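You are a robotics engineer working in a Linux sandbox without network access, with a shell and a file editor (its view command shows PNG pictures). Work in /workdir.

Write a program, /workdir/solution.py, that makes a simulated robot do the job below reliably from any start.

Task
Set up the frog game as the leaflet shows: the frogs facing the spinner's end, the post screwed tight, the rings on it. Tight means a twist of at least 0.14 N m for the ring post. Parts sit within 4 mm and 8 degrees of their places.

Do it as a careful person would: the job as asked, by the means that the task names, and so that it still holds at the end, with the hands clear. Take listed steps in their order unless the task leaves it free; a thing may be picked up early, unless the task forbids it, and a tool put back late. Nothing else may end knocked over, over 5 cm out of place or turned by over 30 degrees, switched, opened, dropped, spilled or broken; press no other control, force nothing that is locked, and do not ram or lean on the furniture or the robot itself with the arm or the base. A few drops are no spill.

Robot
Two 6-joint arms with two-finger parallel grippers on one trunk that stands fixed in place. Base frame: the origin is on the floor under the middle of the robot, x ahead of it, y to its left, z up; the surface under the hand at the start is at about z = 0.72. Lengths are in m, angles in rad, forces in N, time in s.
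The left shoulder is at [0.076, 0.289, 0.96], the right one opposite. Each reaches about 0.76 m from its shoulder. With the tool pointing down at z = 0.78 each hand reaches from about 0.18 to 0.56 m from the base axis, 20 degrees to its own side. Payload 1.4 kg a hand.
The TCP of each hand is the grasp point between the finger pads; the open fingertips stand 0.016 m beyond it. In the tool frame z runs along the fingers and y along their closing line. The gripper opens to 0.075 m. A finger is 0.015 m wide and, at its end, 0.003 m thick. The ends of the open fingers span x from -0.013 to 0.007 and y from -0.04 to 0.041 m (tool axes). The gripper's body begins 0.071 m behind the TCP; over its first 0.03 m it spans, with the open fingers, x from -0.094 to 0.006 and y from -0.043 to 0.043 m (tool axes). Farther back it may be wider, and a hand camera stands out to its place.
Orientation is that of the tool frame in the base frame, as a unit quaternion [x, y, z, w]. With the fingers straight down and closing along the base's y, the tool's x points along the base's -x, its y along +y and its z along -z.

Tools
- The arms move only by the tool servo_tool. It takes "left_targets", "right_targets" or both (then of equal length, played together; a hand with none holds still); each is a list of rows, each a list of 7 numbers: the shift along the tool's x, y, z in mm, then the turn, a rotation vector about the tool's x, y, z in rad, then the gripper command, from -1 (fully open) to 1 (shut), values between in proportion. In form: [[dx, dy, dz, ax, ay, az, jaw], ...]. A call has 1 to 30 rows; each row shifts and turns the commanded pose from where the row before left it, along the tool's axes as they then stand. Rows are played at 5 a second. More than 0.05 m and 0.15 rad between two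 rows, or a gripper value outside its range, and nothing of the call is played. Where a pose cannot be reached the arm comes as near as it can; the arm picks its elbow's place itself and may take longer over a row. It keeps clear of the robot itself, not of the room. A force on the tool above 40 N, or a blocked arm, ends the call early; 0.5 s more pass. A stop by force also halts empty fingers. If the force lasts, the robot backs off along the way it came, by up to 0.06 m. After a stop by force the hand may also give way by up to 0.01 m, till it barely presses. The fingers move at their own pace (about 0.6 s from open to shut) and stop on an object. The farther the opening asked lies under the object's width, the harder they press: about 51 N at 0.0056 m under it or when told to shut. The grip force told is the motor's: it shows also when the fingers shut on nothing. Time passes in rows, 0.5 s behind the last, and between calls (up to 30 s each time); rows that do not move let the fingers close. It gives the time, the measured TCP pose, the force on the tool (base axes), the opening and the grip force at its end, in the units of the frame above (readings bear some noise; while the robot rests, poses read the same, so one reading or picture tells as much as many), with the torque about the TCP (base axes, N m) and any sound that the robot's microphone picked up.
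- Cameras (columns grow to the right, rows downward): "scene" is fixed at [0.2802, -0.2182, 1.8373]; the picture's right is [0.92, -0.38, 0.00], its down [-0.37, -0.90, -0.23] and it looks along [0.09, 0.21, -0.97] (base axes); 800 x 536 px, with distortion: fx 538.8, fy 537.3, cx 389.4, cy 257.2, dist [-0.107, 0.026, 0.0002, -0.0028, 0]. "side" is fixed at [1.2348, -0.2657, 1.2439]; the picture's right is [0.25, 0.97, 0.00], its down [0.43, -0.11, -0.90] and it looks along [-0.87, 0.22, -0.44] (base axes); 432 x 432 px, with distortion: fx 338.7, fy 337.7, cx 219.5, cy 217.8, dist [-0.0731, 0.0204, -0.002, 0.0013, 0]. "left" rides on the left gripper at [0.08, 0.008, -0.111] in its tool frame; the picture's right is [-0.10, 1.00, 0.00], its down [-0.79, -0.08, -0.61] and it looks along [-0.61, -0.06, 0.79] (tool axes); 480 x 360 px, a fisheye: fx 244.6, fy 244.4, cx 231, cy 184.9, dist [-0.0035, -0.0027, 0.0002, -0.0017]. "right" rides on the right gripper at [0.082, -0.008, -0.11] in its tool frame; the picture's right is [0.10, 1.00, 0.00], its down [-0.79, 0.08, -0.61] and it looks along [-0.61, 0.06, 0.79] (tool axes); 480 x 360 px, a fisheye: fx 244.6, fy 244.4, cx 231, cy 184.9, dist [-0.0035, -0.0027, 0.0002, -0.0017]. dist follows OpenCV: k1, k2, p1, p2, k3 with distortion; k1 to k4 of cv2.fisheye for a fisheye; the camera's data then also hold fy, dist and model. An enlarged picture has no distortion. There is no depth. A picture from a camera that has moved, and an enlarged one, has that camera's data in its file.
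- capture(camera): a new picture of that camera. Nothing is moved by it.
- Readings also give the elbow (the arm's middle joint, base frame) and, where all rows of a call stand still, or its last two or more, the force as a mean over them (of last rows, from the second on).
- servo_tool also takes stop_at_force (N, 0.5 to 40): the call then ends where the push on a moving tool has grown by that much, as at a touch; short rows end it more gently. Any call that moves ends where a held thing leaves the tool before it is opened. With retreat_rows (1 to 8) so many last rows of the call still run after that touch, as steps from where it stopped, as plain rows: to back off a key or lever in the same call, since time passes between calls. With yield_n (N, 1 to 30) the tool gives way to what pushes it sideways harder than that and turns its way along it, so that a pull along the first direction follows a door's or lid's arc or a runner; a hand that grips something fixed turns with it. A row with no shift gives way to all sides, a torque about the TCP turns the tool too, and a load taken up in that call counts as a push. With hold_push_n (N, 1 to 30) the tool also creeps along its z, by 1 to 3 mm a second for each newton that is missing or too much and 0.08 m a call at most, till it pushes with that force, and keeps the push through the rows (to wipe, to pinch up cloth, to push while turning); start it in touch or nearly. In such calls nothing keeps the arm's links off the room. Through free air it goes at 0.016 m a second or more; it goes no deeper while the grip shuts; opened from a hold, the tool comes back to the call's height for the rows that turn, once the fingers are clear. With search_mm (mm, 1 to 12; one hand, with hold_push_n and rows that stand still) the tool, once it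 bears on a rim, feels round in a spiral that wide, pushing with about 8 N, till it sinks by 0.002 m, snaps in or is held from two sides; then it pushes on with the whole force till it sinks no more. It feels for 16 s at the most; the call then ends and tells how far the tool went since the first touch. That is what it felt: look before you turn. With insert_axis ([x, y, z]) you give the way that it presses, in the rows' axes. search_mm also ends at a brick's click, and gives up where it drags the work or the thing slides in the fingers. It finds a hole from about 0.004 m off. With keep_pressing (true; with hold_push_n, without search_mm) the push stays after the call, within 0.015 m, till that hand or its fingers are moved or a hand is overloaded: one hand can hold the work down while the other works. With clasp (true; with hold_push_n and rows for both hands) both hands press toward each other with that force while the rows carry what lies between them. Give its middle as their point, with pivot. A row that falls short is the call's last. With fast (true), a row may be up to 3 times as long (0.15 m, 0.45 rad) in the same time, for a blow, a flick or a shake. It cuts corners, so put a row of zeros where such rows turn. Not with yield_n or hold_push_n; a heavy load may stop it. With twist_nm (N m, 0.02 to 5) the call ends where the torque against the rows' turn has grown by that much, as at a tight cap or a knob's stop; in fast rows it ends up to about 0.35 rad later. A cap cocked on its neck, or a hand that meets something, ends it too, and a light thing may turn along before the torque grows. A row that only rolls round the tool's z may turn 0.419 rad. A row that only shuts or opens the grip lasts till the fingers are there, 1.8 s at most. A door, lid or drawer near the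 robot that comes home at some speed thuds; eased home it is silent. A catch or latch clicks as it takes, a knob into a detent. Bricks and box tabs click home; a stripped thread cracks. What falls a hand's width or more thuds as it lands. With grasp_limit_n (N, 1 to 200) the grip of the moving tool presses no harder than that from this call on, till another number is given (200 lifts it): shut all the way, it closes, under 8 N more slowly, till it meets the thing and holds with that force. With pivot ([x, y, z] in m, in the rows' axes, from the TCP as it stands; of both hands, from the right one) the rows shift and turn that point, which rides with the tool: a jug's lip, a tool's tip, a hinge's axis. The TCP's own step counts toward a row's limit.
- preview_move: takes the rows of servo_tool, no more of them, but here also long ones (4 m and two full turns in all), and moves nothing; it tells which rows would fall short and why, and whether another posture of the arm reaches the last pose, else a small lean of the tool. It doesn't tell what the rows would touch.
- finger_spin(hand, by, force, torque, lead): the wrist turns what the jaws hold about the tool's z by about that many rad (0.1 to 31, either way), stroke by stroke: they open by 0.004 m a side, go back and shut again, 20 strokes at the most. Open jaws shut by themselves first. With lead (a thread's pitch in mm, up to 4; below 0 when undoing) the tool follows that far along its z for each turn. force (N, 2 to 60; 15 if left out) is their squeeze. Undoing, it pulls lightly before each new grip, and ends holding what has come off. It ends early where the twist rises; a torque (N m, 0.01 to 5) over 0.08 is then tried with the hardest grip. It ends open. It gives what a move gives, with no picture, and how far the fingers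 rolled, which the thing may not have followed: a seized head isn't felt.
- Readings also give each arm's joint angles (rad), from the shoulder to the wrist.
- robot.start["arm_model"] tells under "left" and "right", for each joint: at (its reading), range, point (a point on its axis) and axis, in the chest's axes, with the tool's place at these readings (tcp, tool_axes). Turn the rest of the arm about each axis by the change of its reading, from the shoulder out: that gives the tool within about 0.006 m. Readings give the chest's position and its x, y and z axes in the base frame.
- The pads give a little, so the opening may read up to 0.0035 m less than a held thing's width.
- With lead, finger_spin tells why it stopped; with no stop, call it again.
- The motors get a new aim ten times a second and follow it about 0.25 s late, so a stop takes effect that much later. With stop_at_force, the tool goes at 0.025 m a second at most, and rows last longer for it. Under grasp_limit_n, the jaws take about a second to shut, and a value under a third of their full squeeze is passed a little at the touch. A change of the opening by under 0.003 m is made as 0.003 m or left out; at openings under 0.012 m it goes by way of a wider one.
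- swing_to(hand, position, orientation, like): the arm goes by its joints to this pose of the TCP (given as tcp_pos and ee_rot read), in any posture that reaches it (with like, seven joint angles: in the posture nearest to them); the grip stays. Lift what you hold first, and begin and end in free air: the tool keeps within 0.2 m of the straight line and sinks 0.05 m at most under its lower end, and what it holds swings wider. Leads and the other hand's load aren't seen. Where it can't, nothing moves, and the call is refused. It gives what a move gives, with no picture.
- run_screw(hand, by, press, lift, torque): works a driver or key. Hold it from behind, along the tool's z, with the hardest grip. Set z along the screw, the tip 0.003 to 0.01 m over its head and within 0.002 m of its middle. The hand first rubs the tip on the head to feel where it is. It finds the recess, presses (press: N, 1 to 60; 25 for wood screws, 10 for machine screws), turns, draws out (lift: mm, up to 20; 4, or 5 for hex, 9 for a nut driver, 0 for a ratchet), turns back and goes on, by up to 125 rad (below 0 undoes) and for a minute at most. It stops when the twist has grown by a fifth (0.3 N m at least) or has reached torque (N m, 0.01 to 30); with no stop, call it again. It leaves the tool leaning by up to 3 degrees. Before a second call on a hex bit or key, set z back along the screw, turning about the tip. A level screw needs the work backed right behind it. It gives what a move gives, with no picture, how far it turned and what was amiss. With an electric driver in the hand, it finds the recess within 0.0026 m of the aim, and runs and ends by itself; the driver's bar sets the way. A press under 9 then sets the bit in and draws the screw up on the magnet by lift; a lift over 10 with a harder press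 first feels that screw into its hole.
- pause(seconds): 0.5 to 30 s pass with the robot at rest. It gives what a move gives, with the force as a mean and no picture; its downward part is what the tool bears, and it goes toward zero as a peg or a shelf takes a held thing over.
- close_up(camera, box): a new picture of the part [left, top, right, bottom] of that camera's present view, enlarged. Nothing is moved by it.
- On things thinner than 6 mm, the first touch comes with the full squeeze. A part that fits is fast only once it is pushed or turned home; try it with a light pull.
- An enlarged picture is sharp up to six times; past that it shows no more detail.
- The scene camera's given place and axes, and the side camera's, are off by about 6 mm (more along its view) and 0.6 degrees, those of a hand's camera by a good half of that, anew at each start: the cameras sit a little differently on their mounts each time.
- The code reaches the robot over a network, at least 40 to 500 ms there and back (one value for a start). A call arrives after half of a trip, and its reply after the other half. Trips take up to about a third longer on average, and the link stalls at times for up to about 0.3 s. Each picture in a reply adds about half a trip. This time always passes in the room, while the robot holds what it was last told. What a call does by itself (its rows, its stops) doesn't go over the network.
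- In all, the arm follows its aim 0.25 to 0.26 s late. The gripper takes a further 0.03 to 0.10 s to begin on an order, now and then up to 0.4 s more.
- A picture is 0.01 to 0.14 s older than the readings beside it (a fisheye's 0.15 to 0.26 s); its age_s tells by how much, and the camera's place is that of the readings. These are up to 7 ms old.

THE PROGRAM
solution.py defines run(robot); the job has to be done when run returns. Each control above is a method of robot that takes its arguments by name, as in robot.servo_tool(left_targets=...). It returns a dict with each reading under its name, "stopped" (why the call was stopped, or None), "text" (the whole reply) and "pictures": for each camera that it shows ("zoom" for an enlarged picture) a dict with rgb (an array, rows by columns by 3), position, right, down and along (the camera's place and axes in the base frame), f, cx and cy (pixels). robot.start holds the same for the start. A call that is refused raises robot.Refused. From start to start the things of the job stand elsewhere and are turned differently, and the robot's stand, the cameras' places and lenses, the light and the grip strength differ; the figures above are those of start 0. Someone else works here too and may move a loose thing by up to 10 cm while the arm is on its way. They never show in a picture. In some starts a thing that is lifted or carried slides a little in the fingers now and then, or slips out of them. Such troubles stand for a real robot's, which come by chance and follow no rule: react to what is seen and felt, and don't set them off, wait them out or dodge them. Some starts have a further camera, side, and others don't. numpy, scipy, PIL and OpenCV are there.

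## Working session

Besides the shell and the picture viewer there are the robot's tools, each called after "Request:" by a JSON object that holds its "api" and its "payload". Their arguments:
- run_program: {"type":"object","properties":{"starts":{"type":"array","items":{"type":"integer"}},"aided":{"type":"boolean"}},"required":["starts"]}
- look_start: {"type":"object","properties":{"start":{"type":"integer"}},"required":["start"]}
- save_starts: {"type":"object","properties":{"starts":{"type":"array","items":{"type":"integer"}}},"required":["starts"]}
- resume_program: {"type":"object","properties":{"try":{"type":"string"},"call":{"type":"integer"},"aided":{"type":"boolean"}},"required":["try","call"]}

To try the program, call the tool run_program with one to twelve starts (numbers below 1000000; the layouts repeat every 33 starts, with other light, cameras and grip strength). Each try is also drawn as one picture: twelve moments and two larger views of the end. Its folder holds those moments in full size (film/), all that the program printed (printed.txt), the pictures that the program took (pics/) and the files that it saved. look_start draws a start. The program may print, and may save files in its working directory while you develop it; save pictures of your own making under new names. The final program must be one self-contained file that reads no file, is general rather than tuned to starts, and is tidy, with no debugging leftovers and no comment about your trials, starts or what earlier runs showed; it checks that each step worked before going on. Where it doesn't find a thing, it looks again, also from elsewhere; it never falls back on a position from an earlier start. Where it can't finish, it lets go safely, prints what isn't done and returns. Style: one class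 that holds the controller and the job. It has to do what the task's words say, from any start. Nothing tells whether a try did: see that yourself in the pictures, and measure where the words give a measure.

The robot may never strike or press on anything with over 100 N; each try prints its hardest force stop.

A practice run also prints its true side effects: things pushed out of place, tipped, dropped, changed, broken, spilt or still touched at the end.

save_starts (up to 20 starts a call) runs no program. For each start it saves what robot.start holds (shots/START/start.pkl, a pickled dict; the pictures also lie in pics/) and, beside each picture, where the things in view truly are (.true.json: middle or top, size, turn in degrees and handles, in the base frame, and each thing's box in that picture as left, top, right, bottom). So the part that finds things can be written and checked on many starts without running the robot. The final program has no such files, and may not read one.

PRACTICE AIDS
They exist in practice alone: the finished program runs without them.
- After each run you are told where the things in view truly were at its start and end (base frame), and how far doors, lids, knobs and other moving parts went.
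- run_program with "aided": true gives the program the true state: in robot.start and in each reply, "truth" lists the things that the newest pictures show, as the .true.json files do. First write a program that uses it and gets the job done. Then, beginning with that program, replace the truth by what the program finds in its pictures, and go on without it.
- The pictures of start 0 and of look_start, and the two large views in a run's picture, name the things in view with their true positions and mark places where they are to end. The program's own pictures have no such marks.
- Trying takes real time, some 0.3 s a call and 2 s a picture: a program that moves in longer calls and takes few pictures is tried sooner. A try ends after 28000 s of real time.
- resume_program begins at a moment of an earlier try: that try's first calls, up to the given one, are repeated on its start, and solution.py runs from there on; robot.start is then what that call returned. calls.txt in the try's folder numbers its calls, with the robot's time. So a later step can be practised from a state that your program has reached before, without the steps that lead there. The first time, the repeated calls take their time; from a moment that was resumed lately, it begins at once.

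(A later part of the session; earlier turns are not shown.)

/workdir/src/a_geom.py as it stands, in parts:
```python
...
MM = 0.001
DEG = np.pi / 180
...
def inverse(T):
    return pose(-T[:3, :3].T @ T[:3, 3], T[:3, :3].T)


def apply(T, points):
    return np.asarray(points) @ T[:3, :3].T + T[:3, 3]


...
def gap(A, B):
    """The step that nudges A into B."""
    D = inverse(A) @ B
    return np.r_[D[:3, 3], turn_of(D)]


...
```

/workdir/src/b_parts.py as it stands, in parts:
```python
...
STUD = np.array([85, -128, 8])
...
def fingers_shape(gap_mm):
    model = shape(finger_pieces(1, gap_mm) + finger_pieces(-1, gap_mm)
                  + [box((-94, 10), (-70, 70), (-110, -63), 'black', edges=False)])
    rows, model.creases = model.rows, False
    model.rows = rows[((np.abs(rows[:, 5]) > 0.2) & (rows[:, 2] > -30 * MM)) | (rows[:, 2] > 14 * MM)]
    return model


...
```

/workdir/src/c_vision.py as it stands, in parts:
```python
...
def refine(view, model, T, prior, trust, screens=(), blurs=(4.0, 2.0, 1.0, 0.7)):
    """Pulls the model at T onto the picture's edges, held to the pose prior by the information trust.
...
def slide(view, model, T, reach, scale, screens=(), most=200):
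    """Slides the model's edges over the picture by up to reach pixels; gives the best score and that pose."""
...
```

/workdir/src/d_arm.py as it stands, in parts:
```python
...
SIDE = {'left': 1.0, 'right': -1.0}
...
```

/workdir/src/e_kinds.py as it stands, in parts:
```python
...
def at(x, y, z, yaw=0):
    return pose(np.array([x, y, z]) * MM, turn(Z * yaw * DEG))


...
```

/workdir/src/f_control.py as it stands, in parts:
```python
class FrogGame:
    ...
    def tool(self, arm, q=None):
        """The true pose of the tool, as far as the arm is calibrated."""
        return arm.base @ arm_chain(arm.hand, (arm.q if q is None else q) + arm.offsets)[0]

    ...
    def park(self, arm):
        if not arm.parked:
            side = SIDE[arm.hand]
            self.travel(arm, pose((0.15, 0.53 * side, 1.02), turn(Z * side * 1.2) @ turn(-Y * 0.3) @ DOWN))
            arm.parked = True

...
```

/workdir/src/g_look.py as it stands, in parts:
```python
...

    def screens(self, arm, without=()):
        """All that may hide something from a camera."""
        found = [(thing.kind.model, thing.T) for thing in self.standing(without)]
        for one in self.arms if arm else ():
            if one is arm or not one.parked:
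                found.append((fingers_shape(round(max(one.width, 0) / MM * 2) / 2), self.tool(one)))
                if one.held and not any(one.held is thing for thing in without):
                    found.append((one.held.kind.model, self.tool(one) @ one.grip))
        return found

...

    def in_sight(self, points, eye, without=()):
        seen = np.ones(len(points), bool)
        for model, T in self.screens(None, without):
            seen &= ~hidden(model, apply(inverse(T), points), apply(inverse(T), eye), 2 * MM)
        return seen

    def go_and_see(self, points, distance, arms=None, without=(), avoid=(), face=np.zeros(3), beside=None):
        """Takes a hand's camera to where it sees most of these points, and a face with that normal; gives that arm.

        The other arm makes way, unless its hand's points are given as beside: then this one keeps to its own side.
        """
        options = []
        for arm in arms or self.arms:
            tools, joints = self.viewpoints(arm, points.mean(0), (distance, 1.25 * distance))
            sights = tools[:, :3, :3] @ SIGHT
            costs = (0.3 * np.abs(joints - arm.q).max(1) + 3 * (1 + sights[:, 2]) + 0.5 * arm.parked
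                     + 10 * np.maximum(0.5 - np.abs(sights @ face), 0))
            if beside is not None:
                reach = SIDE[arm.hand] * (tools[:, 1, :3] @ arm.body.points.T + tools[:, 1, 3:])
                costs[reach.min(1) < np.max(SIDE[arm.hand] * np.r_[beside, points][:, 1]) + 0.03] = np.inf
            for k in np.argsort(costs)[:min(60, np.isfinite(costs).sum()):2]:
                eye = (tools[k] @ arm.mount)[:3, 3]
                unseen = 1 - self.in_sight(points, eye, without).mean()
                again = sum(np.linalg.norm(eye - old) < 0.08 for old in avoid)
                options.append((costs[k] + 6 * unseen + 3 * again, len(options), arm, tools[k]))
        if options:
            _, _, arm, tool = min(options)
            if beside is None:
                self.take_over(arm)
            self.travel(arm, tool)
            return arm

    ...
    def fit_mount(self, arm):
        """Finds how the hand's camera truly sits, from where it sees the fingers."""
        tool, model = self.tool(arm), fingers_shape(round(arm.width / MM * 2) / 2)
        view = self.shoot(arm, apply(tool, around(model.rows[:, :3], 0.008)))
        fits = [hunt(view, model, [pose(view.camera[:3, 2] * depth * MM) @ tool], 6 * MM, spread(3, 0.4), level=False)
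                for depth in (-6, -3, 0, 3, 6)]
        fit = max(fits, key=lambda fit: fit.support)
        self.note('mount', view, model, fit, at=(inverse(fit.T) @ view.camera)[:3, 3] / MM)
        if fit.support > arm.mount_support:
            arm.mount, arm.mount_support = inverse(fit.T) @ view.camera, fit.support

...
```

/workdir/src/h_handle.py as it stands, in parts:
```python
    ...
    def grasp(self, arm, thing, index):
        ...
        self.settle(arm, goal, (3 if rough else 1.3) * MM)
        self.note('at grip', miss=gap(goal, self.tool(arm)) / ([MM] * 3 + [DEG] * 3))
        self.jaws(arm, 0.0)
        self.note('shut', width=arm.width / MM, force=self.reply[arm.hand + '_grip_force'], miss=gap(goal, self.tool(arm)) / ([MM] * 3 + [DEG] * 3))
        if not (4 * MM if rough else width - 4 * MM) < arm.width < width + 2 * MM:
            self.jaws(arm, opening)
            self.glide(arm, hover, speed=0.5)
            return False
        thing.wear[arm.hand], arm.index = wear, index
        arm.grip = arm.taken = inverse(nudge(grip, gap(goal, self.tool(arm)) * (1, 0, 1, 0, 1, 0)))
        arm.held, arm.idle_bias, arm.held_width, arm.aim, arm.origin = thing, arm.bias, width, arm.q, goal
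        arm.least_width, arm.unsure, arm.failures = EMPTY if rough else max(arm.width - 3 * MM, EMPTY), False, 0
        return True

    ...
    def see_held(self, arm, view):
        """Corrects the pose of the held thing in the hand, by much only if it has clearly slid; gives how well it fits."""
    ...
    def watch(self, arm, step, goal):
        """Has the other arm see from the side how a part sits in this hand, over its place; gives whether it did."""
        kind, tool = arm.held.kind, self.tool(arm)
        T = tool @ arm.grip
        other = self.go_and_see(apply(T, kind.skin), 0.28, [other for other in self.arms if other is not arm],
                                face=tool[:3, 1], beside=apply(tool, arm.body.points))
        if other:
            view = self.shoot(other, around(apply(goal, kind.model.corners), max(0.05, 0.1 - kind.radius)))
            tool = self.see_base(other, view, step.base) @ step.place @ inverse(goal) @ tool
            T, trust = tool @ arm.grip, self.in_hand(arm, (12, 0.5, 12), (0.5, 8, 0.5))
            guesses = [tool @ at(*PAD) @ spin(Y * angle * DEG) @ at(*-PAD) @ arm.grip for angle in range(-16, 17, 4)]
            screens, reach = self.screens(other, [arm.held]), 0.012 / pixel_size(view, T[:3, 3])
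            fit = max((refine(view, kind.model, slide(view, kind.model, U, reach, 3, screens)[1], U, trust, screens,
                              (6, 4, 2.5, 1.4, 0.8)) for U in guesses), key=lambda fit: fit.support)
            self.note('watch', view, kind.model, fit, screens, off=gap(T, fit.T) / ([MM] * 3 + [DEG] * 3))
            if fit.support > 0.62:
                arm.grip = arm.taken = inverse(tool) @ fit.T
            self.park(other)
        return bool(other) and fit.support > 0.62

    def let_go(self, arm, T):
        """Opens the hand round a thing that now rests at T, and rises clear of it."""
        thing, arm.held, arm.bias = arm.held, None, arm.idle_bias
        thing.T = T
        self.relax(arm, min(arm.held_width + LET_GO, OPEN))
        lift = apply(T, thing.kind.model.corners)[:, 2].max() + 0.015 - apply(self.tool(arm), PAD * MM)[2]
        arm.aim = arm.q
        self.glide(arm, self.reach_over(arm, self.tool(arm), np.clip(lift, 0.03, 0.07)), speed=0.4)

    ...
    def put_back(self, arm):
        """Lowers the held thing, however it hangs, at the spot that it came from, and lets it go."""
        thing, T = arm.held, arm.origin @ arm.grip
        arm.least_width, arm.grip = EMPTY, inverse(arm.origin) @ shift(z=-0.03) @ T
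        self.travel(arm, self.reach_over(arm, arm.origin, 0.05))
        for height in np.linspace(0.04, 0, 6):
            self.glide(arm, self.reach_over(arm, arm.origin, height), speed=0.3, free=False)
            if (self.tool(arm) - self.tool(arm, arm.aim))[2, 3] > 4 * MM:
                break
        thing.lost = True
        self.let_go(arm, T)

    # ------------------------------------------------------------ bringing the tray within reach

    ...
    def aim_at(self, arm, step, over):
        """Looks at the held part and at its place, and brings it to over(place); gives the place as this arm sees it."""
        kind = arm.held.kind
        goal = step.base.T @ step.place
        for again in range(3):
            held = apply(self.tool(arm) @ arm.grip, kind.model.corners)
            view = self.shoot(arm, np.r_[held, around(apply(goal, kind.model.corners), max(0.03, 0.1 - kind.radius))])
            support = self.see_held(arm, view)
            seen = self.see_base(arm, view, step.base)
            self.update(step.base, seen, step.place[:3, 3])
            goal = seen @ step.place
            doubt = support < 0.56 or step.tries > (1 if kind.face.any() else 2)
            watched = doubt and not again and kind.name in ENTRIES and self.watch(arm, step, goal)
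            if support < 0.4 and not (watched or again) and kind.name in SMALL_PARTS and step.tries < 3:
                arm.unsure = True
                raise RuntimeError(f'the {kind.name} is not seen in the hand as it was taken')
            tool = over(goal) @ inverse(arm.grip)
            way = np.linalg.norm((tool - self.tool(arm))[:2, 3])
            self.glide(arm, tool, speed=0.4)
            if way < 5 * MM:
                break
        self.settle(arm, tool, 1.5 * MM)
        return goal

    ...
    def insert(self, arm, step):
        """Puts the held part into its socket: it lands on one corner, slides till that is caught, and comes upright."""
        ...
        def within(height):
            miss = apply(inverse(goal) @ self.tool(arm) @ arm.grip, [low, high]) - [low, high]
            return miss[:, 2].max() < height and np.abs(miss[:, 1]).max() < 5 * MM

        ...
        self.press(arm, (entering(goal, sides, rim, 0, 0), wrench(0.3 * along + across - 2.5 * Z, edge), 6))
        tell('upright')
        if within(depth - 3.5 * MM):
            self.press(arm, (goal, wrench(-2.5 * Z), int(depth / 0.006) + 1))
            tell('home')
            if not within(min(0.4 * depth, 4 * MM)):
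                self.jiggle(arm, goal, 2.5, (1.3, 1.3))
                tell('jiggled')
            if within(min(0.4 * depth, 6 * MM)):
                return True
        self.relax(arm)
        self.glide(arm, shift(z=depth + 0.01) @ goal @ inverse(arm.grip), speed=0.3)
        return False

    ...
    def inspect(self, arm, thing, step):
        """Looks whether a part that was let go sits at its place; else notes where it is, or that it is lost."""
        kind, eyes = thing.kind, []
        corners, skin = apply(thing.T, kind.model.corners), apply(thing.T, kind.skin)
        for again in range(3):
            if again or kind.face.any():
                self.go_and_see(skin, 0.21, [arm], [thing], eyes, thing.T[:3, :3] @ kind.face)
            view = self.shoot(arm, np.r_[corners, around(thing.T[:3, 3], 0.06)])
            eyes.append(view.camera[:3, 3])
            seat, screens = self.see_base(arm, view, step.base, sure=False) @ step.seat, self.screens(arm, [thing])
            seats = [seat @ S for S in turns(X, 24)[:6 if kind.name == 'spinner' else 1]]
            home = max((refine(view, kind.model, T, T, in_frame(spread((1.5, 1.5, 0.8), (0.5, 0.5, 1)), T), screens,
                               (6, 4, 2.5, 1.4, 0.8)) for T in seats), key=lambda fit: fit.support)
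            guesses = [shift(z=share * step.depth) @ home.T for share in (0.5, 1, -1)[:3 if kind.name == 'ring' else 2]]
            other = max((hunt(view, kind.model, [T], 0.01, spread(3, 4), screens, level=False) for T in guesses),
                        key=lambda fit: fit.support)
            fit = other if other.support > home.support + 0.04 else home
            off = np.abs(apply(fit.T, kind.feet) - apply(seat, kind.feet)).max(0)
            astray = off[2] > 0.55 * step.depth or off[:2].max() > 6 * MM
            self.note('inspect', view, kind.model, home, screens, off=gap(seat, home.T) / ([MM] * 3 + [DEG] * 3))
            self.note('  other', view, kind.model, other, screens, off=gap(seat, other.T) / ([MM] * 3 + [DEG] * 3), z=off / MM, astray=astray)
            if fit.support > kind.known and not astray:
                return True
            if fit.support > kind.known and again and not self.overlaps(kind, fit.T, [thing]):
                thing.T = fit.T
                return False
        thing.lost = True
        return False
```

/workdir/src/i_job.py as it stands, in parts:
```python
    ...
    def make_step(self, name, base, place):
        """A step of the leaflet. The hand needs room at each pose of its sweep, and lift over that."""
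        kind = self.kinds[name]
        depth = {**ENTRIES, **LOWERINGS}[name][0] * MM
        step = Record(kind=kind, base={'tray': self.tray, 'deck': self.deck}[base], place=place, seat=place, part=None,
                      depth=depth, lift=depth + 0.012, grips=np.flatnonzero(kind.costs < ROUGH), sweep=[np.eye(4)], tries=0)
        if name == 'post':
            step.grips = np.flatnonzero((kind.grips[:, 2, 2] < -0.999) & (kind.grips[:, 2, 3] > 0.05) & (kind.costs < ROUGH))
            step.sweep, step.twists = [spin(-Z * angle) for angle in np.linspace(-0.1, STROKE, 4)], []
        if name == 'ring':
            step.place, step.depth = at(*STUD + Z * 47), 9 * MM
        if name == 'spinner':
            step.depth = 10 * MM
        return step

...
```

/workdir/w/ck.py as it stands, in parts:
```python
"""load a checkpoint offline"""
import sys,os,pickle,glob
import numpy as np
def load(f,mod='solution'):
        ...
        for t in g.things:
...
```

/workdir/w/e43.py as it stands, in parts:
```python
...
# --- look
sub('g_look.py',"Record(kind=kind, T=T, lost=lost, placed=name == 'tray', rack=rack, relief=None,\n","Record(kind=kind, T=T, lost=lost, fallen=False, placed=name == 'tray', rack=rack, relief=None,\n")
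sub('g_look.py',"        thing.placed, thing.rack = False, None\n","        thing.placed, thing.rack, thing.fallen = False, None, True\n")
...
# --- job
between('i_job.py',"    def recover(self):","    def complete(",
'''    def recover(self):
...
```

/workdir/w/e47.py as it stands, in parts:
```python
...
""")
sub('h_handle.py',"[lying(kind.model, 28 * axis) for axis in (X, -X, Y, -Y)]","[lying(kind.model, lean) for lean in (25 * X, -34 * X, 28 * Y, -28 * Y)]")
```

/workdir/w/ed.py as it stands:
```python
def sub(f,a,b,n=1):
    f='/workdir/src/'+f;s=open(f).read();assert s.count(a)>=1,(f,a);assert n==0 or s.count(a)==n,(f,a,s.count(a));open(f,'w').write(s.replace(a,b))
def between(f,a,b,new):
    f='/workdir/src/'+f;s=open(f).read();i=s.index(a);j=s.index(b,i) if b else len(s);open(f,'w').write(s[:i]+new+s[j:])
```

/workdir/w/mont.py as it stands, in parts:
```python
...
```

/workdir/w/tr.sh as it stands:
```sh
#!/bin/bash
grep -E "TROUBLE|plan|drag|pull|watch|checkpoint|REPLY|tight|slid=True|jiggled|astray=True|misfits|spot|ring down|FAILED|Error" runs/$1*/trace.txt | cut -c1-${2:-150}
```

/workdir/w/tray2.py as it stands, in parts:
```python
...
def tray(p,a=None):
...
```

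View /workdir/runs/049_start12/film.png

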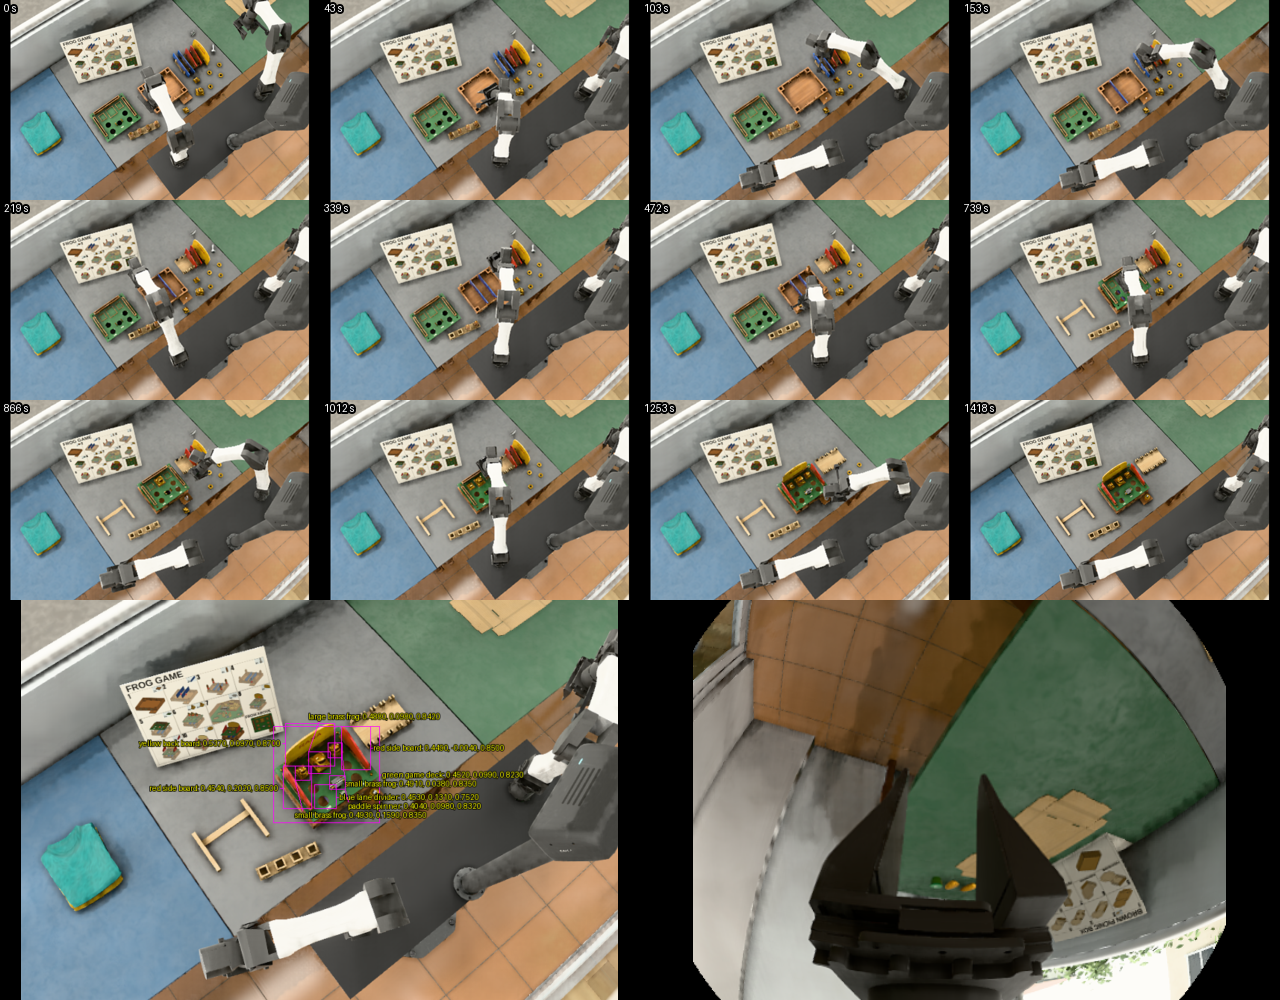

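```bash
cd /workdir && awk '/checkpoint 3 /,/checkpoint 4 /' runs/049*/trace.txt | cut -c1-170; awk '/^\[39[0-9] /,/^\[410 /' runs/049*/trace.txt | cut -c1-170|head -30;  awk '/^\[595 /,/checkpoint 17/' runs/049*/trace.txt | cut -c1-170; cd runs/049*/; python3 ../../w/mont.py /tmp/m.png 4 0.55 v0110.jpg v0138.jpg v0174.jpg v0186.jpg v0188.jpg v0403.jpg v0599.jpg v0601.jpg
```

```text
== checkpoint 3 call 100 cpu 51
[100 224s] plan leg hand=left cost=1.82 rest=False tilt=34.0 rough=False
[102 230s] locate leg sup=0.95 n=132 sh=0.70 off=[-0.76 -4.54 -0.5  -1.37 -0.71  0.73]
[106 236s] at grip miss=[-0.01  0.71  0.73 -0.16  0.14 -0.04]
[107 237s] shut width=17.1 force=58.9 miss=[ 0.27  0.55  1.12 -0.24  0.06  0.01]
[110 244s] held leg sup=0.91 n=130 sh=0.80 off=[ 0.33  2.48 -0.65 -3.26  0.13  0.06] slid=True
[110 244s] locate tray sup=0.95 n=214 sh=0.24 off=[ 1.02  4.72 -0.38 -0.15 -0.02  0.2 ]
[115 251s] over     low=[-2.9  -4.89 31.12] high=[-2.68 -4.94 33.88] rot=[ 8.15 -8.8   0.76] sides=[-1 -1]
[116 252s] landed   low=[-4.89 -4.18 25.97] high=[-4.65 -4.22 28.89] rot=[ 8.15 -9.29  0.79] sides=[-1 -1]
[117 255s] corner   low=[ 2.1  -2.18 24.42] high=[ 2.32 -2.15 27.23] rot=[ 8.71 -8.98  0.6 ] sides=[-1 -1]
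[118 257s] level    low=[ 2.32 -1.36 24.54] high=[ 2.32 -1.42 24.51] rot=[8.71 0.1  0.19] sides=[-1 -1]
[119 258s] edge     low=[-0.09  0.24 24.65] high=[-0.09  0.25 24.62] rot=[ 8.1   0.1  -0.04] sides=[-1 -1]
[120 260s] upright  low=[ 1.04  0.39 26.05] high=[ 1.04  0.45 25.97] rot=[-0.26  0.25 -0.19] sides=[-1 -1]
[124 266s] held leg sup=0.87 n=130 sh=0.80 off=[-0.13 -0.44  0.29 -0.12  0.13  0.  ] slid=False
[124 266s] locate tray sup=0.95 n=210 sh=0.24 off=[ 0.02 -3.58  0.05  0.   -0.03  0.07]
[125 268s] over     low=[-4.47 -3.85 30.92] high=[-4.25 -3.84 33.77] rot=[-7.88 -9.09 -0.59] sides=[-1  1]
[126 269s] landed   low=[-4.32 -2.7  25.41] high=[-4.1  -2.78 28.2 ] rot=[-7.67 -8.91 -0.86] sides=[-1  1]
[127 272s] corner   low=[ 1.25  0.32 17.75] high=[ 1.48  0.23 20.58] rot=[-8.34 -9.03 -0.93] sides=[-1  1]
[128 273s] level    low=[ 2.36 -0.3  16.16] high=[ 2.36 -0.42 16.21] rot=[-8.83 -0.15 -0.4 ] sides=[-1  1]
[129 275s] edge     low=[ 0.52  0.03 15.46] high=[ 0.53  0.01 15.61] rot=[-8.39 -0.47 -0.1 ] sides=[-1  1]
[130 277s] upright  low=[ 0.15  0.58 16.71] high=[ 0.15  0.55 16.89] rot=[-0.17 -0.58 -0.11] sides=[-1  1]
[131 279s] home     low=[ 0.12  0.79 10.72] high=[ 0.12  0.67 10.79] rot=[ 0.08 -0.23 -0.38] sides=[-1  1]
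[132 286s] jiggled  low=[-0.09  0.76  7.79] high=[-0.09  0.64  7.89] rot=[ 0.23 -0.3  -0.38] sides=[-1  1]
[136 291s] held leg sup=0.91 n=130 sh=0.80 off=[-0.04 -0.17  0.08 -0.12  0.09  0.01] slid=False
[136 291s] locate tray sup=0.92 n=220 sh=0.25 off=[ 1.76  1.75 -0.65 -0.16  0.17 -0.89]
[138 296s] locate tray sup=0.69 n=234 sh=0.25 off=[ 2.76 -7.69 -1.27 -0.19 -0.64 -0.15]
[138 296s] watch sup=0.89 n=29 sh=0.12 off=[  0.86   7.75 -49.13  -9.24  -0.23  -0.03]
[141 303s] held leg sup=0.28 n=185 sh=1.00 off=[-0.34 -1.    1.71  0.19  0.29  0.04] slid=False
[141 303s] locate tray sup=0.88 n=196 sh=0.24 off=[-0.14  1.51 -0.78 -0.2   0.05 -0.09]
[142 305s] over     low=[-5.46 -4.44 31.32] high=[-5.23 -4.5  34.21] rot=[ 8.16  9.21 -0.85] sides=[ 1 -1]
[143 306s] landed   low=[-4.29 -3.17 23.13] high=[-4.08 -3.14 25.91] rot=[ 8.    8.89 -0.55] sides=[ 1 -1]
[144 308s] corner   low=[31.77 19.09 10.07] high=[31.87 17.97 11.62] rot=[ 5.59  4.77 -3.81] sides=[ 1 -1]
[145 310s] level    low=[23.82 20.37  8.74] high=[23.87 19.49  7.84] rot=[ 4.85 -2.98 -2.7 ] sides=[ 1 -1]
[146 312s] edge     low=[-10.1   32.82  -8.06] high=[-10.07  32.18  -7.32] rot=[ 2.06  2.32 -2.08] sides=[ 1 -1]
[147 314s] upright  low=[-8.57 25.27  0.95] high=[-8.56 24.93  1.49] rot=[-4.61  1.77 -1.02] sides=[ 1 -1]
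[151 320s] held leg sup=0.32 n=185 sh=1.00 off=[-0.24 -2.33  3.13 -0.04  0.21  0.08] slid=False
[151 320s] locate tray sup=0.91 n=189 sh=0.21 off=[-0.45 -4.08  0.63  0.09  0.04  0.08]
[156 327s] over     low=[-0.57 -3.88 36.23] high=[-0.37 -3.82 38.93] rot=[-7.67  8.62  0.36] sides=[1 1]
[157 328s] landed   low=[-4.41 -4.02 23.56] high=[-4.2  -4.1  26.36] rot=[-7.83  8.92  0.87] sides=[1 1]
[158 331s] corner   low=[35.86  0.1  16.43] high=[35.91  0.55 17.62] rot=[-8.27  3.91 -1.17] sides=[1 1]
[159 332s] level    low=[26.3  -9.89 11.96] high=[26.33 -9.44 10.95] rot=[-10.34  -3.08  -1.74] sides=[1 1]
[160 334s] edge     low=[ 0.09  1.62 14.51] high=[ 0.09  1.56 14.41] rot=[-8.24 -0.35  0.16] sides=[1 1]
[161 336s] upright  low=[-2.97 -6.72 10.74] high=[-2.97 -6.67 10.92] rot=[-1.62  0.57 -0.13] sides=[1 1]
[174 359s] locate leg sup=0.46 n=111 sh=0.43 off=[ 13.09  39.38   9.94  -1.98 -19.01  85.46]
[174 359s] spot leg sup=0.77 n=185 sh=0.96 at=[347.   351.59 720.  ]
[174 359s] plan leg hand=left cost=2.49 rest=False tilt=34.0 rough=False
[176 364s] locate leg sup=0.73 n=159 sh=0.84 off=[10.03 -1.88  1.26 -0.97  0.93 -6.35]
[182 373s] at grip miss=[-2.04  0.11 -1.23 -0.41 -0.09 -0.  ]
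[183 374s] shut width=16.5 force=59.4 miss=[-2.05  0.58 -0.87 -0.61 -0.13  0.12]
[186 381s] held leg sup=0.91 n=149 sh=0.98 off=[  2.25 -29.41   5.87 -11.9   -1.02   0.72] slid=True
[186 381s] locate tray sup=0.92 n=174 sh=0.20 off=[-0.68 -0.55 -0.24 -0.07 -0.01 -0.05]
[188 386s] locate tray sup=0.83 n=241 sh=0.26 off=[ 2.3  -4.06 -0.69 -0.08 -0.33 -0.16]
[188 386s] watch sup=0.80 n=162 sh=0.65 off=[ 0.79 -1.66  1.2  -2.74 -0.3   1.63]
[191 394s] held leg sup=0.89 n=150 sh=0.99 off=[-1.15  1.5  -1.1   0.37  0.65 -0.13] slid=False
[191 394s] locate tray sup=0.90 n=182 sh=0.20 off=[ 1.54  1.9  -0.02 -0.11 -0.04 -0.34]
[195 399s] over     low=[-3.54 -3.64 30.87] high=[-3.32 -3.68 33.65] rot=[-7.84 -8.86 -0.75] sides=[-1  1]
[196 401s] landed   low=[-5.97 -3.22 27.29] high=[-5.74 -3.25 30.17] rot=[-7.69 -9.2  -0.72] sides=[-1  1]
[197 403s] corner   low=[ 2.69 -1.53 22.47] high=[ 2.9  -1.65 25.23] rot=[-8.54 -8.78 -1.05] sides=[-1  1]
[198 405s] level    low=[ 2.5  -2.66 22.17] high=[ 2.5  -2.81 22.13] rot=[-8.72  0.14 -0.48] sides=[-1  1]
[199 407s] edge     low=[ 0.53 -2.22 23.36] high=[ 0.53 -2.37 23.33] rot=[-8.6   0.14 -0.46] sides=[-1  1]
[200 409s] upright  low=[ 0.61 -2.03 19.08] high=[ 0.61 -2.11 19.01] rot=[-0.69  0.21 -0.25] sides=[-1  1]
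[201 411s] home     low=[ 0.27 -3.17  0.47] high=[ 0.27 -3.25  0.36] rot=[-0.62  0.34 -0.25] sides=[-1  1]
[204 414s] locate tray sup=0.96 n=92 sh=0.10 off=[-0.51 -2.    1.27  0.08 -0.19  0.17]
[204 414s] inspect sup=0.87 n=144 sh=0.77 off=[-0.26 -1.93  0.08  0.02  0.15  0.19]
[204 414s]   other sup=0.93 n=143 sh=0.76 off=[-0.48 -3.37 -1.24 -5.13  0.71  0.92] z=[3.53 0.69 2.17] astray=False
== checkpoint 4 call 204 cpu 63
[390 858s] locate small frog sup=0.94 n=229 sh=1.00 off=[ 1.48 -0.11 -1.04 -0.19  0.29 -0.6 ]
[392 862s] at grip miss=[-0.09  1.04  0.4  -0.04 -0.04  0.09]
[393 863s] shut width=29.0 force=59.0 miss=[-0.16  1.43  0.97 -0.15  0.23  0.03]
[396 868s] held small frog sup=0.87 n=197 sh=0.88 off=[ 0.22 -0.05  0.19 -0.17 -0.12 -0.28] slid=False
[400 876s] plan small frog hand=left cost=1.96 rest=False tilt=18.0 rough=False
[403 889s] locate small frog sup=0.11 n=245 sh=1.00 off=[-17.49  17.95   0.96   0.09   0.31  11.24]
[403 889s] TROUBLE the small frog is not seen where it was 
[406 895s] locate small frog sup=0.14 n=286 sh=1.00 off=[ 0.22 48.7   0.04  0.07 -0.31 -5.82]
[406 895s] spot small frog sup=0.83 n=282 sh=1.00 at=[ 358.88 -119.58  720.  ]
[406 895s] plan small frog hand=left cost=3.97 rest=False tilt=18.0 rough=False
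[408 903s] locate small frog sup=0.89 n=236 sh=1.00 off=[-1.58  1.69 -0.07  0.29 -0.12  0.27]
[414 911s] at grip miss=[-0.72 -0.09 -0.42  0.06 -0.02  0.12]
[415 912s] shut width=29.0 force=59.1 miss=[-1.33 -0.09 -0.36 -0.02 -0.33  0.26]
[418 920s] held small frog sup=0.77 n=235 sh=0.93 off=[ 0.28 -0.39  0.39  0.04 -0.06  0.04] slid=False
[418 920s] locate deck sup=0.81 n=706 sh=0.52 off=[-2.07 -0.32 -0.69  0.09  0.16  0.18]
[419 924s] over     low=[-4.59 -2.85  9.23] high=[-4.43 -2.96 12.34] rot=[ 3.72 -5.94  0.41] sides=[-1 -1]
[420 925s] landed   low=[-3.81 -3.34  2.53] high=[-3.65 -3.2   5.69] rot=[ 3.75 -6.06 -0.07] sides=[-1 -1]
[421 928s] corner   low=[ 3.88  1.26 -0.77] high=[4.03 1.33 2.16] rot=[ 3.96 -5.61  0.06] sides=[-1 -1]
[422 929s] level    low=[ 4.1   1.07 -1.22] high=[ 4.1   1.21 -1.35] rot=[ 4.04  0.24 -0.27] sides=[-1 -1]
[423 931s] edge     low=[ 0.64  1.63 -0.89] high=[ 0.64  1.8  -0.9 ] rot=[ 3.74  0.02 -0.34] sides=[-1 -1]
[424 933s] upright  low=[ 0.69  1.11 -0.15] high=[ 0.69  1.18 -0.14] rot=[-0.16 -0.02 -0.13] sides=[-1 -1]
[425 934s] home     low=[ 0.51  0.49 -0.18] high=[ 0.51  0.53 -0.  ] rot=[-0.47 -0.34 -0.08] sides=[-1 -1]
[428 938s] locate deck sup=0.92 n=385 sh=0.28 off=[-0.36 -0.27 -0.3   0.14  0.1  -0.16]
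[428 938s] inspect sup=0.87 n=208 sh=0.88 off=[-0.35  0.07 -0.54  0.22 -0.03  0.21]
[428 938s]   other sup=0.88 n=208 sh=0.88 off=[-0.35  0.16 -0.55  0.38 -0.03  0.25] z=[0.14 0.41 0.61] astray=False
== checkpoint 10 call 428 cpu 147
[428 938s] plan small frog hand=left cost=6.83 rest=True tilt=26.0 rough=False
[430 953s] locate small frog sup=0.93 n=246 sh=1.00 off=[ 3.   -0.7  -0.08 -0.23 -1.33 -0.21]
[432 957s] at grip miss=[ 0.56 -0.47  0.24  0.17  0.23  0.09]
[433 958s] shut width=33.0 force=59.0 miss=[ 1.09 -1.03  0.78  0.17  0.2   0.09]
[595 1315s] home     off=[ 0.71  0.33 -0.96  0.07  0.29 -0.16]
[595 1315s] ring down=-24.0 left=0.0
[599 1321s] locate deck sup=0.99 n=32 sh=0.02 off=[ 0.65  0.36 -0.47  0.09  0.13 -0.07]
[599 1321s] inspect sup=0.80 n=102 sh=0.70 off=[ 0.58  0.61  0.17  0.2  -0.08 -0.  ]
[599 1321s]   other sup=0.87 n=105 sh=0.72 off=[ 1.03  2.66  5.02  5.44 -2.1  -0.18] z=[2.72 1.14 6.48] astray=True
[601 1325s] locate deck sup=0.92 n=30 sh=0.02 off=[ 0.29  0.23 -1.09  0.5   0.13 -0.23]
[601 1325s] inspect sup=0.81 n=108 sh=0.73 off=[ 0.78  0.03  0.29 -0.11 -0.16 -0.  ]
[601 1325s]   other sup=0.85 n=110 sh=0.75 off=[ 3.17  2.17  8.42  3.21 -3.35  0.04] z=[0.   0.79 0.33] astray=False
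== checkpoint 17 call 601 cpu 221
```

View /tmp/m.png

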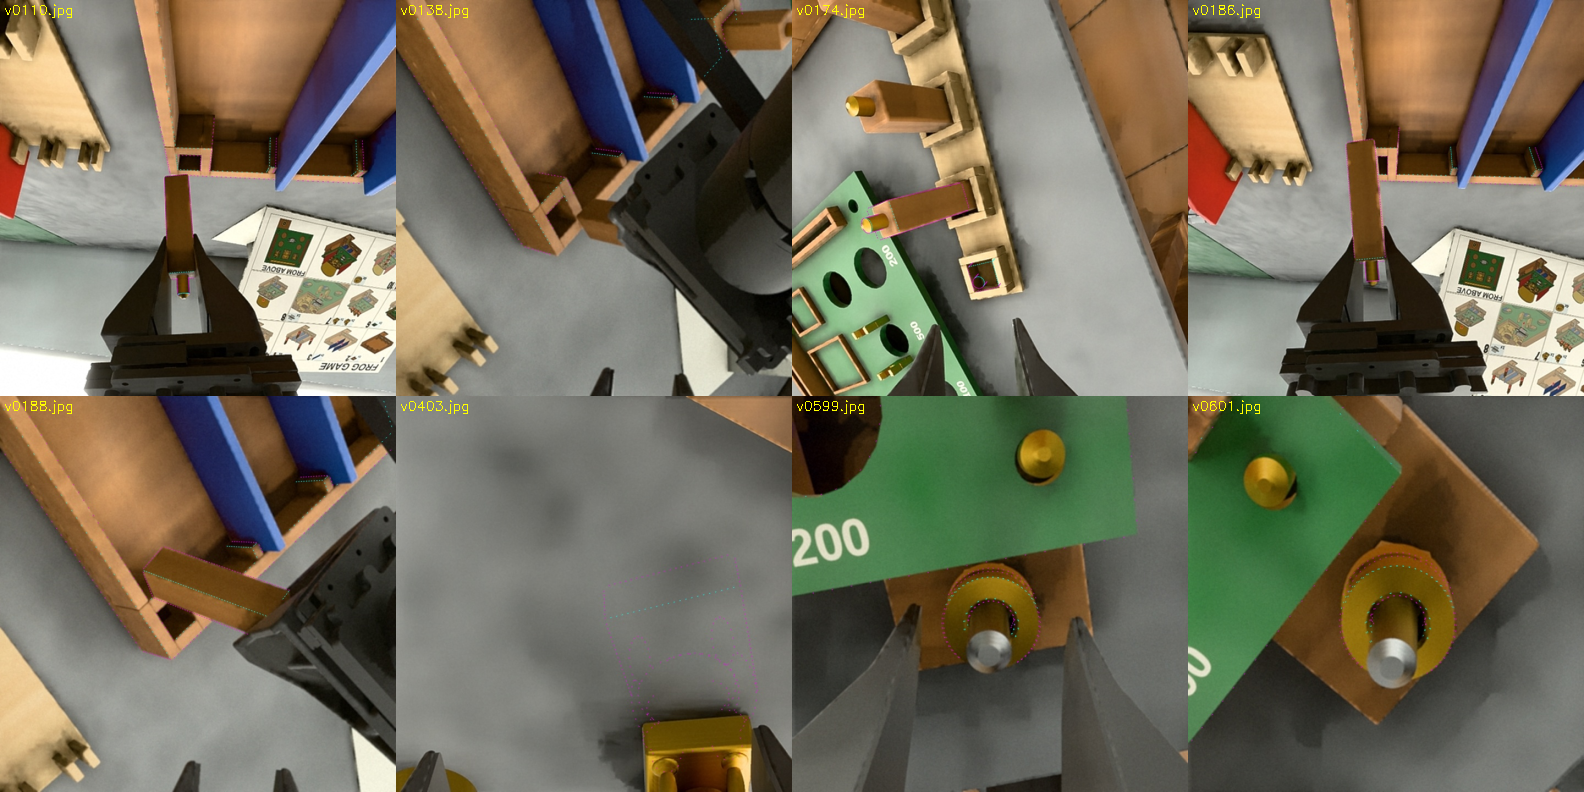

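```bash
cd /workdir && cat > /tmp/e.py <<'E'
import sys;sys.path.insert(0,'w')
from ed import *
sub('g_look.py','''    def in_sight(self, points, eye, without=()):
        seen = np.ones(len(points), bool)
        for model, T in self.screens(None, without):''','''    def in_sight(self, points, eye, without=(), more=()):
        seen = np.ones(len(points), bool)
        for model, T in (*self.screens(None, without), *more):''')
sub('g_look.py','''        The other arm makes way, unless its hand's points are given as beside: then this one keeps to its own side.
        """
        options = []
''','''        The other arm makes way, unless it is given as beside: then this one keeps to its own side.
        """
        options, hands = [], [self.fingers(beside)] if beside else []
''')
sub('g_look.py','''            if beside is not None:
                reach = SIDE[arm.hand] * (tools[:, 1, :3] @ arm.body.points.T + tools[:, 1, 3:])
                costs[reach.min(1) < np.max(SIDE[arm.hand] * np.r_[beside, points][:, 1]) + 0.03] = np.inf
''','''            if beside:
                reach = SIDE[arm.hand] * (tools[:, 1, :3] @ arm.body.points.T + tools[:, 1, 3:])
                taken = SIDE[arm.hand] * np.r_[apply(self.tool(beside), beside.body.points), points][:, 1]
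                costs[reach.min(1) < taken.max() + 0.03] = np.inf
''')
sub('g_look.py','self.in_sight(points, eye, without).mean()','self.in_sight(points, eye, without, hands).mean()')
sub('g_look.py','            if beside is None:\n','            if not beside:\n')
sub('g_look.py','''                found.append((fingers_shape(round(max(one.width, 0) / MM * 2) / 2), self.tool(one)))
''','''                found.append(self.fingers(one))
''')
sub('g_look.py','''    def screens(self, arm, without=()):''','''    def fingers(self, arm):
        return fingers_shape(round(max(arm.width, 0) / MM * 2) / 2), self.tool(arm)

    def screens(self, arm, without=()):''')
sub('g_look.py','''        tool, model = self.tool(arm), fingers_shape(round(arm.width / MM * 2) / 2)
''','''        model, tool = self.fingers(arm)
''')
sub('h_handle.py','face=tool[:3, 1], beside=apply(tool, arm.body.points))','face=tool[:3, 1], beside=arm)')
between('h_handle.py','''            fit = max((refine(view, kind.model, slide(view''','''    def let_go(''','''            fits = [refine(view, kind.model, slide(view, kind.model, U, reach, 3, screens)[1], U, trust, screens,
                           (6, 4, 2.5, 1.4, 0.8)) for U in guesses]
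            fit = max(fits, key=lambda fit: fit.support * (fit.share > 0.35))
            self.note('watch', view, kind.model, fit, screens, off=gap(T, fit.T) / ([MM] * 3 + [DEG] * 3))
            self.park(other)
            if fit.support > 0.62 and fit.share > 0.35:
                arm.grip = arm.taken = inverse(tool) @ fit.T
                return True
        return False

''')
sub('h_handle.py','if within(min(0.4 * depth, 6 * MM)):','if within(0.42 * depth):')
sub('h_handle.py','''            support = self.see_held(arm, view)
            seen''','''            taken, support = arm.taken, self.see_held(arm, view)
            seen''')
sub('h_handle.py','''            doubt = support < 0.56 or step.tries > (1 if kind.face.any() else 2)
''','''            doubt = (support < 0.56 or step.tries > (1 if kind.face.any() else 2)
                     or (kind.name == 'leg' and arm.taken is not taken))
''')
sub('h_handle.py','for share in (0.5, 1, -1)[:3 if kind.name == \'ring\' else 2]]','for share in (0.5, 1)]')
sub('i_job.py','at(*STUD + Z * 47), 9 * MM','at(*STUD + Z * 47), 27 * MM')
sub('h_handle.py','''        thing.lost = True
        self.let_go(arm, T)
''','''        self.let_go(arm, T)
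        thing.T, thing.lost = arm.source, True
''')
sub('h_handle.py','''        thing.wear[arm.hand], arm.index = wear, index
''','''        thing.wear[arm.hand], arm.index, arm.source = wear, index, thing.T
''')
E
python3 /tmp/e.py; grep -n "class Record\|^Record" -A3 src/*.py | head; grep -n "def watch" -A28 src/h_handle.py; cat build.py; grep -h "watch" runs/0[34]*/trace.txt | cut -c1-120
```

```text
197:    def watch(self, arm, step, goal):
198-        """Has the other arm see from the side how a part sits in this hand, over its place; gives whether it did."""
199-        kind, tool = arm.held.kind, self.tool(arm)
200-        T = tool @ arm.grip
201-        other = self.go_and_see(apply(T, kind.skin), 0.28, [other for other in self.arms if other is not arm],
202-                                face=tool[:3, 1], beside=arm)
203-        if other:
204-            view = self.shoot(other, around(apply(goal, kind.model.corners), max(0.05, 0.1 - kind.radius)))
205-            tool = self.see_base(other, view, step.base) @ step.place @ inverse(goal) @ tool
206-            T, trust = tool @ arm.grip, self.in_hand(arm, (12, 0.5, 12), (0.5, 8, 0.5))
207-            guesses = [tool @ at(*PAD) @ spin(Y * angle * DEG) @ at(*-PAD) @ arm.grip for angle in range(-16, 17, 4)]
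208-            screens, reach = self.screens(other, [arm.held]), 0.012 / pixel_size(view, T[:3, 3])
209-            fits = [refine(view, kind.model, slide(view, kind.model, U, reach, 3, screens)[1], U, trust, screens,
210-                           (6, 4, 2.5, 1.4, 0.8)) for U in guesses]
211-            fit = max(fits, key=lambda fit: fit.support * (fit.share > 0.35))
212-            self.note('watch', view, kind.model, fit, screens, off=gap(T, fit.T) / ([MM] * 3 + [DEG] * 3))
213-            self.park(other)
214-            if fit.support > 0.62 and fit.share > 0.35:
215-                arm.grip = arm.taken = inverse(tool) @ fit.T
216-                return True
217-        return False
218-
219-    def let_go(self, arm, T):
220-        """Opens the hand round a thing that now rests at T, and rises clear of it."""
221-        thing, arm.held, arm.bias = arm.held, None, arm.idle_bias
222-        thing.T = T
223-        self.relax(arm, min(arm.held_width + LET_GO, OPEN))
224-        lift = apply(T, thing.kind.model.corners)[:, 2].max() + 0.015 - apply(self.tool(arm), PAD * MM)[2]
225-        arm.aim = arm.q
import sys,glob
src=''.join(open(f).read() for f in sorted(glob.glob('/workdir/src/*.py')))
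if len(sys.argv)>1:
    src+='\n\n'+open('/workdir/dev/hooks.py').read()+'\n\n'+open(f'/workdir/dev/{sys.argv[1]}.py').read()
open('/workdir/solution.py','w').write(src)
compile(src,'s','exec');print(src.count('\n'),'lines')
[63 167s] watch sup=0.85 n=141 sh=0.52 off=[-5.22 -0.15 -7.76  0.19  9.73 -0.11]
[56 149s] watch sup=0.98 n=109 sh=0.43 off=[-0.46  0.15  1.27  0.34 -0.07 -0.23]
[145 308s] watch sup=0.82 n=134 sh=0.53 off=[-0.09  3.13 -5.38  0.73  0.04  1.27]
[351 736s] watch sup=0.00 n=0 sh=0.00 off=[ 5.65  9.72 10.7  16.    0.    0.  ]
[366 766s] watch sup=0.52 n=98 sh=0.25 off=[ 0.01  8.76  5.23 16.28  0.03  0.9 ]
[138 296s] watch sup=0.89 n=29 sh=0.12 off=[  0.86   7.75 -49.13  -9.24  -0.23  -0.03]
[188 386s] watch sup=0.80 n=162 sh=0.65 off=[ 0.79 -1.66  1.2  -2.74 -0.3   1.63]
```

```bash
cd /workdir && python3 build.py p3 && cat > /tmp/t.py <<'E'
import sys,glob,time;sys.path[:0]=['dev','w']
from ck import *
S,g=load(glob.glob('runs/049*/ck_0100*')[0])
g.travel=lambda arm,T,*a:print('travel',arm.hand,T[:3,3])
a,b=g.arms
print(g.go_and_see(S.apply(g.tray.T@S.at(103,83,40),g.kinds['leg'].skin),0.28,[b],face=g.tool(a)[:3,1],beside=a) is b)
print(len(g.screens(a)))
E
python3 /tmp/t.py
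```

```text
2399 lines
travel right [ 0.48 -0.13  0.99]
True
24
```

Request:
{"api": "run_program", "payload": {"starts": [13]}}

```text
start 13: the program ran to its end; ended at 1315 s after 606 calls; force stops 0; side effects: none; picture: runs/050_start13/film.png
truly, at the start (base frame, m): green game deck middle [0.475, 0.466, 0.76], turned -84.0 degrees; blue lane divider middle [0.635, 0.018, 0.748], turned -17.0 degrees; red side board middle [0.612, -0.055, 0.763], turned -17.0 degrees; blue lane divider middle [0.624, -0.019, 0.748], turned -17.0 degrees; red side board middle [0.601, -0.091, 0.763], turned -17.0 degrees; yellow back board middle [0.59, -0.127, 0.783], turned -17.0 degrees; game leg middle [0.314, 0.537, 0.77], turned -89.0 degrees; game leg middle [0.315, 0.485, 0.77], turned -89.0 degrees; game leg middle [0.316, 0.433, 0.77], turned -89.0 degrees; game leg middle [0.317, 0.381, 0.77], turned -89.0 degrees; large brass frog middle [0.384, -0.174, 0.749], turned -95.0 degrees; small brass frog middle [0.391, -0.269, 0.742], turned 101.0 degrees; small brass frog middle [0.29, -0.079, 0.742], turned -1.0 degrees; paddle spinner middle [0.458, -0.225, 0.73], turned -43.0 degrees; brass throwing ring middle [0.34, -0.027, 0.724], turned -114.0 degrees; brass throwing ring middle [0.311, 0.039, 0.724], turned -147.0 degrees
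truly, at the end (base frame, m): green game deck middle [0.453, 0.2, 0.823], turned -90.0 degrees; blue lane divider middle [0.454, 0.232, 0.752], turned 0.0 degrees; red side board middle [0.453, 0.303, 0.85], turned 0.0 degrees; blue lane divider middle [0.454, 0.168, 0.752], turned 0.0 degrees; red side board middle [0.453, 0.097, 0.85], turned 0.0 degrees; yellow back board middle [0.538, 0.199, 0.87], turned 90.0 degrees; game leg middle [0.372, 0.303, 0.775], turned -90.0 degrees; game leg middle [0.537, 0.097, 0.775], turned 180.0 degrees; game leg middle [0.538, 0.303, 0.775], turned 180.0 degrees; game leg middle [0.371, 0.097, 0.775], turned 90.0 degrees; large brass frog middle [0.49, 0.2, 0.842], turned -89.0 degrees; small brass frog middle [0.493, 0.14, 0.835], turned -90.0 degrees; small brass frog middle [0.493, 0.259, 0.835], turned -90.0 degrees; paddle spinner middle [0.405, 0.199, 0.832], turned -90.0 degrees; brass throwing ring middle [0.325, 0.115, 0.757], turned -79.0 degrees; brass throwing ring middle [0.325, 0.115, 0.775], turned -131.0 degrees
DONE
```

```bash
cd /workdir; w/tr.sh 050 | grep -vE "checkpoint|spot|drag pull"
```

```text
[19 65s] misfits m=[1.2  0.63 0.94 1.   0.97] off=[  2.06  -0.29   2.57 -60.53 -44.82 -31.84] base=[-15.42  10.74   4.28   2.06   3.25   0.  ]
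[33 108s] misfits m=[1.46 1.21 1.61 1.16 1.72] off=[-18.56  12.26 -16.32 113.6  -13.42  42.81] base=[16.32  2.75 -7.8  -8.07 -5.63  0.  ]
[33 108s] plan divider hand=left cost=2.6 rest=False tilt=42.0 rough=False
[56 162s] plan divider hand=left cost=2.37 rest=False tilt=42.0 rough=False
[95 232s] plan leg hand=left cost=1.1 rest=False tilt=18.0 rough=False
[123 284s] plan leg hand=left cost=1.38 rest=False tilt=26.0 rough=False
[162 352s] watch sup=0.77 n=153 sh=0.61 off=[-0.25 -0.26  0.11  1.11  0.19  0.87]
[175 377s] plan leg hand=left cost=0.73 rest=False tilt=2.0 rough=False
[193 414s] plan leg hand=left cost=0.73 rest=False tilt=10.0 rough=False
[213 448s] plan post hand=left cost=7.39 rest=True tilt=47.5 rough=False
[215 467s] plan post hand=left cost=7.49 rest=True tilt=47.5 rough=False
[231 503s] plan post hand=right cost=2.35 rest=False tilt=0.0 rough=False
[315 678s] tighten angle=0.02 M=0.24 w=22.7
[316 679s] tighten angle=0.04 M=0.31 w=22.7
[318 682s] plan deck hand=left cost=1.18 rest=False tilt=10.0 rough=False
[338 725s] plan large frog hand=left cost=2.39 rest=False tilt=42.0 rough=False
[362 770s] plan small frog hand=right cost=5.19 rest=True tilt=2.0 rough=False
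[378 821s] plan small frog hand=left cost=2.09 rest=False tilt=18.0 rough=False
[402 866s] plan small frog hand=right cost=5.15 rest=True tilt=2.0 rough=False
[416 904s] plan small frog hand=left cost=2.03 rest=False tilt=18.0 rough=False
[436 945s] plan spinner hand=right cost=4.18 rest=False tilt=10.0 rough=False
[455 984s] plan back board hand=right cost=4.09 rest=False tilt=66.0 rough=False
[481 1039s] plan side board hand=left cost=2.94 rest=False tilt=50.0 rough=False
[507 1103s] plan side board hand=right cost=2.42 rest=False tilt=34.0 rough=False
[530 1153s] plan ring hand=right cost=0.95 rest=False tilt=8.0 rough=False
[532 1165s] TROUBLE the ring is not seen where it was 
[535 1170s] plan ring hand=right cost=1.0 rest=False tilt=8.0 rough=False
[548 1201s] ring down=-32.0 left=0.0
[552 1206s] plan ring hand=right cost=1.06 rest=False tilt=8.0 rough=False
[565 1232s] ring down=-24.0 left=0.0
[569 1237s] plan ring hand=right cost=1.13 rest=False tilt=8.0 rough=False
[583 1274s] ring down=-14.0 left=0.0
[587 1278s] plan ring hand=right cost=1.59 rest=False tilt=8.0 rough=False
[599 1300s] ring down=-6.0 left=0.0
```

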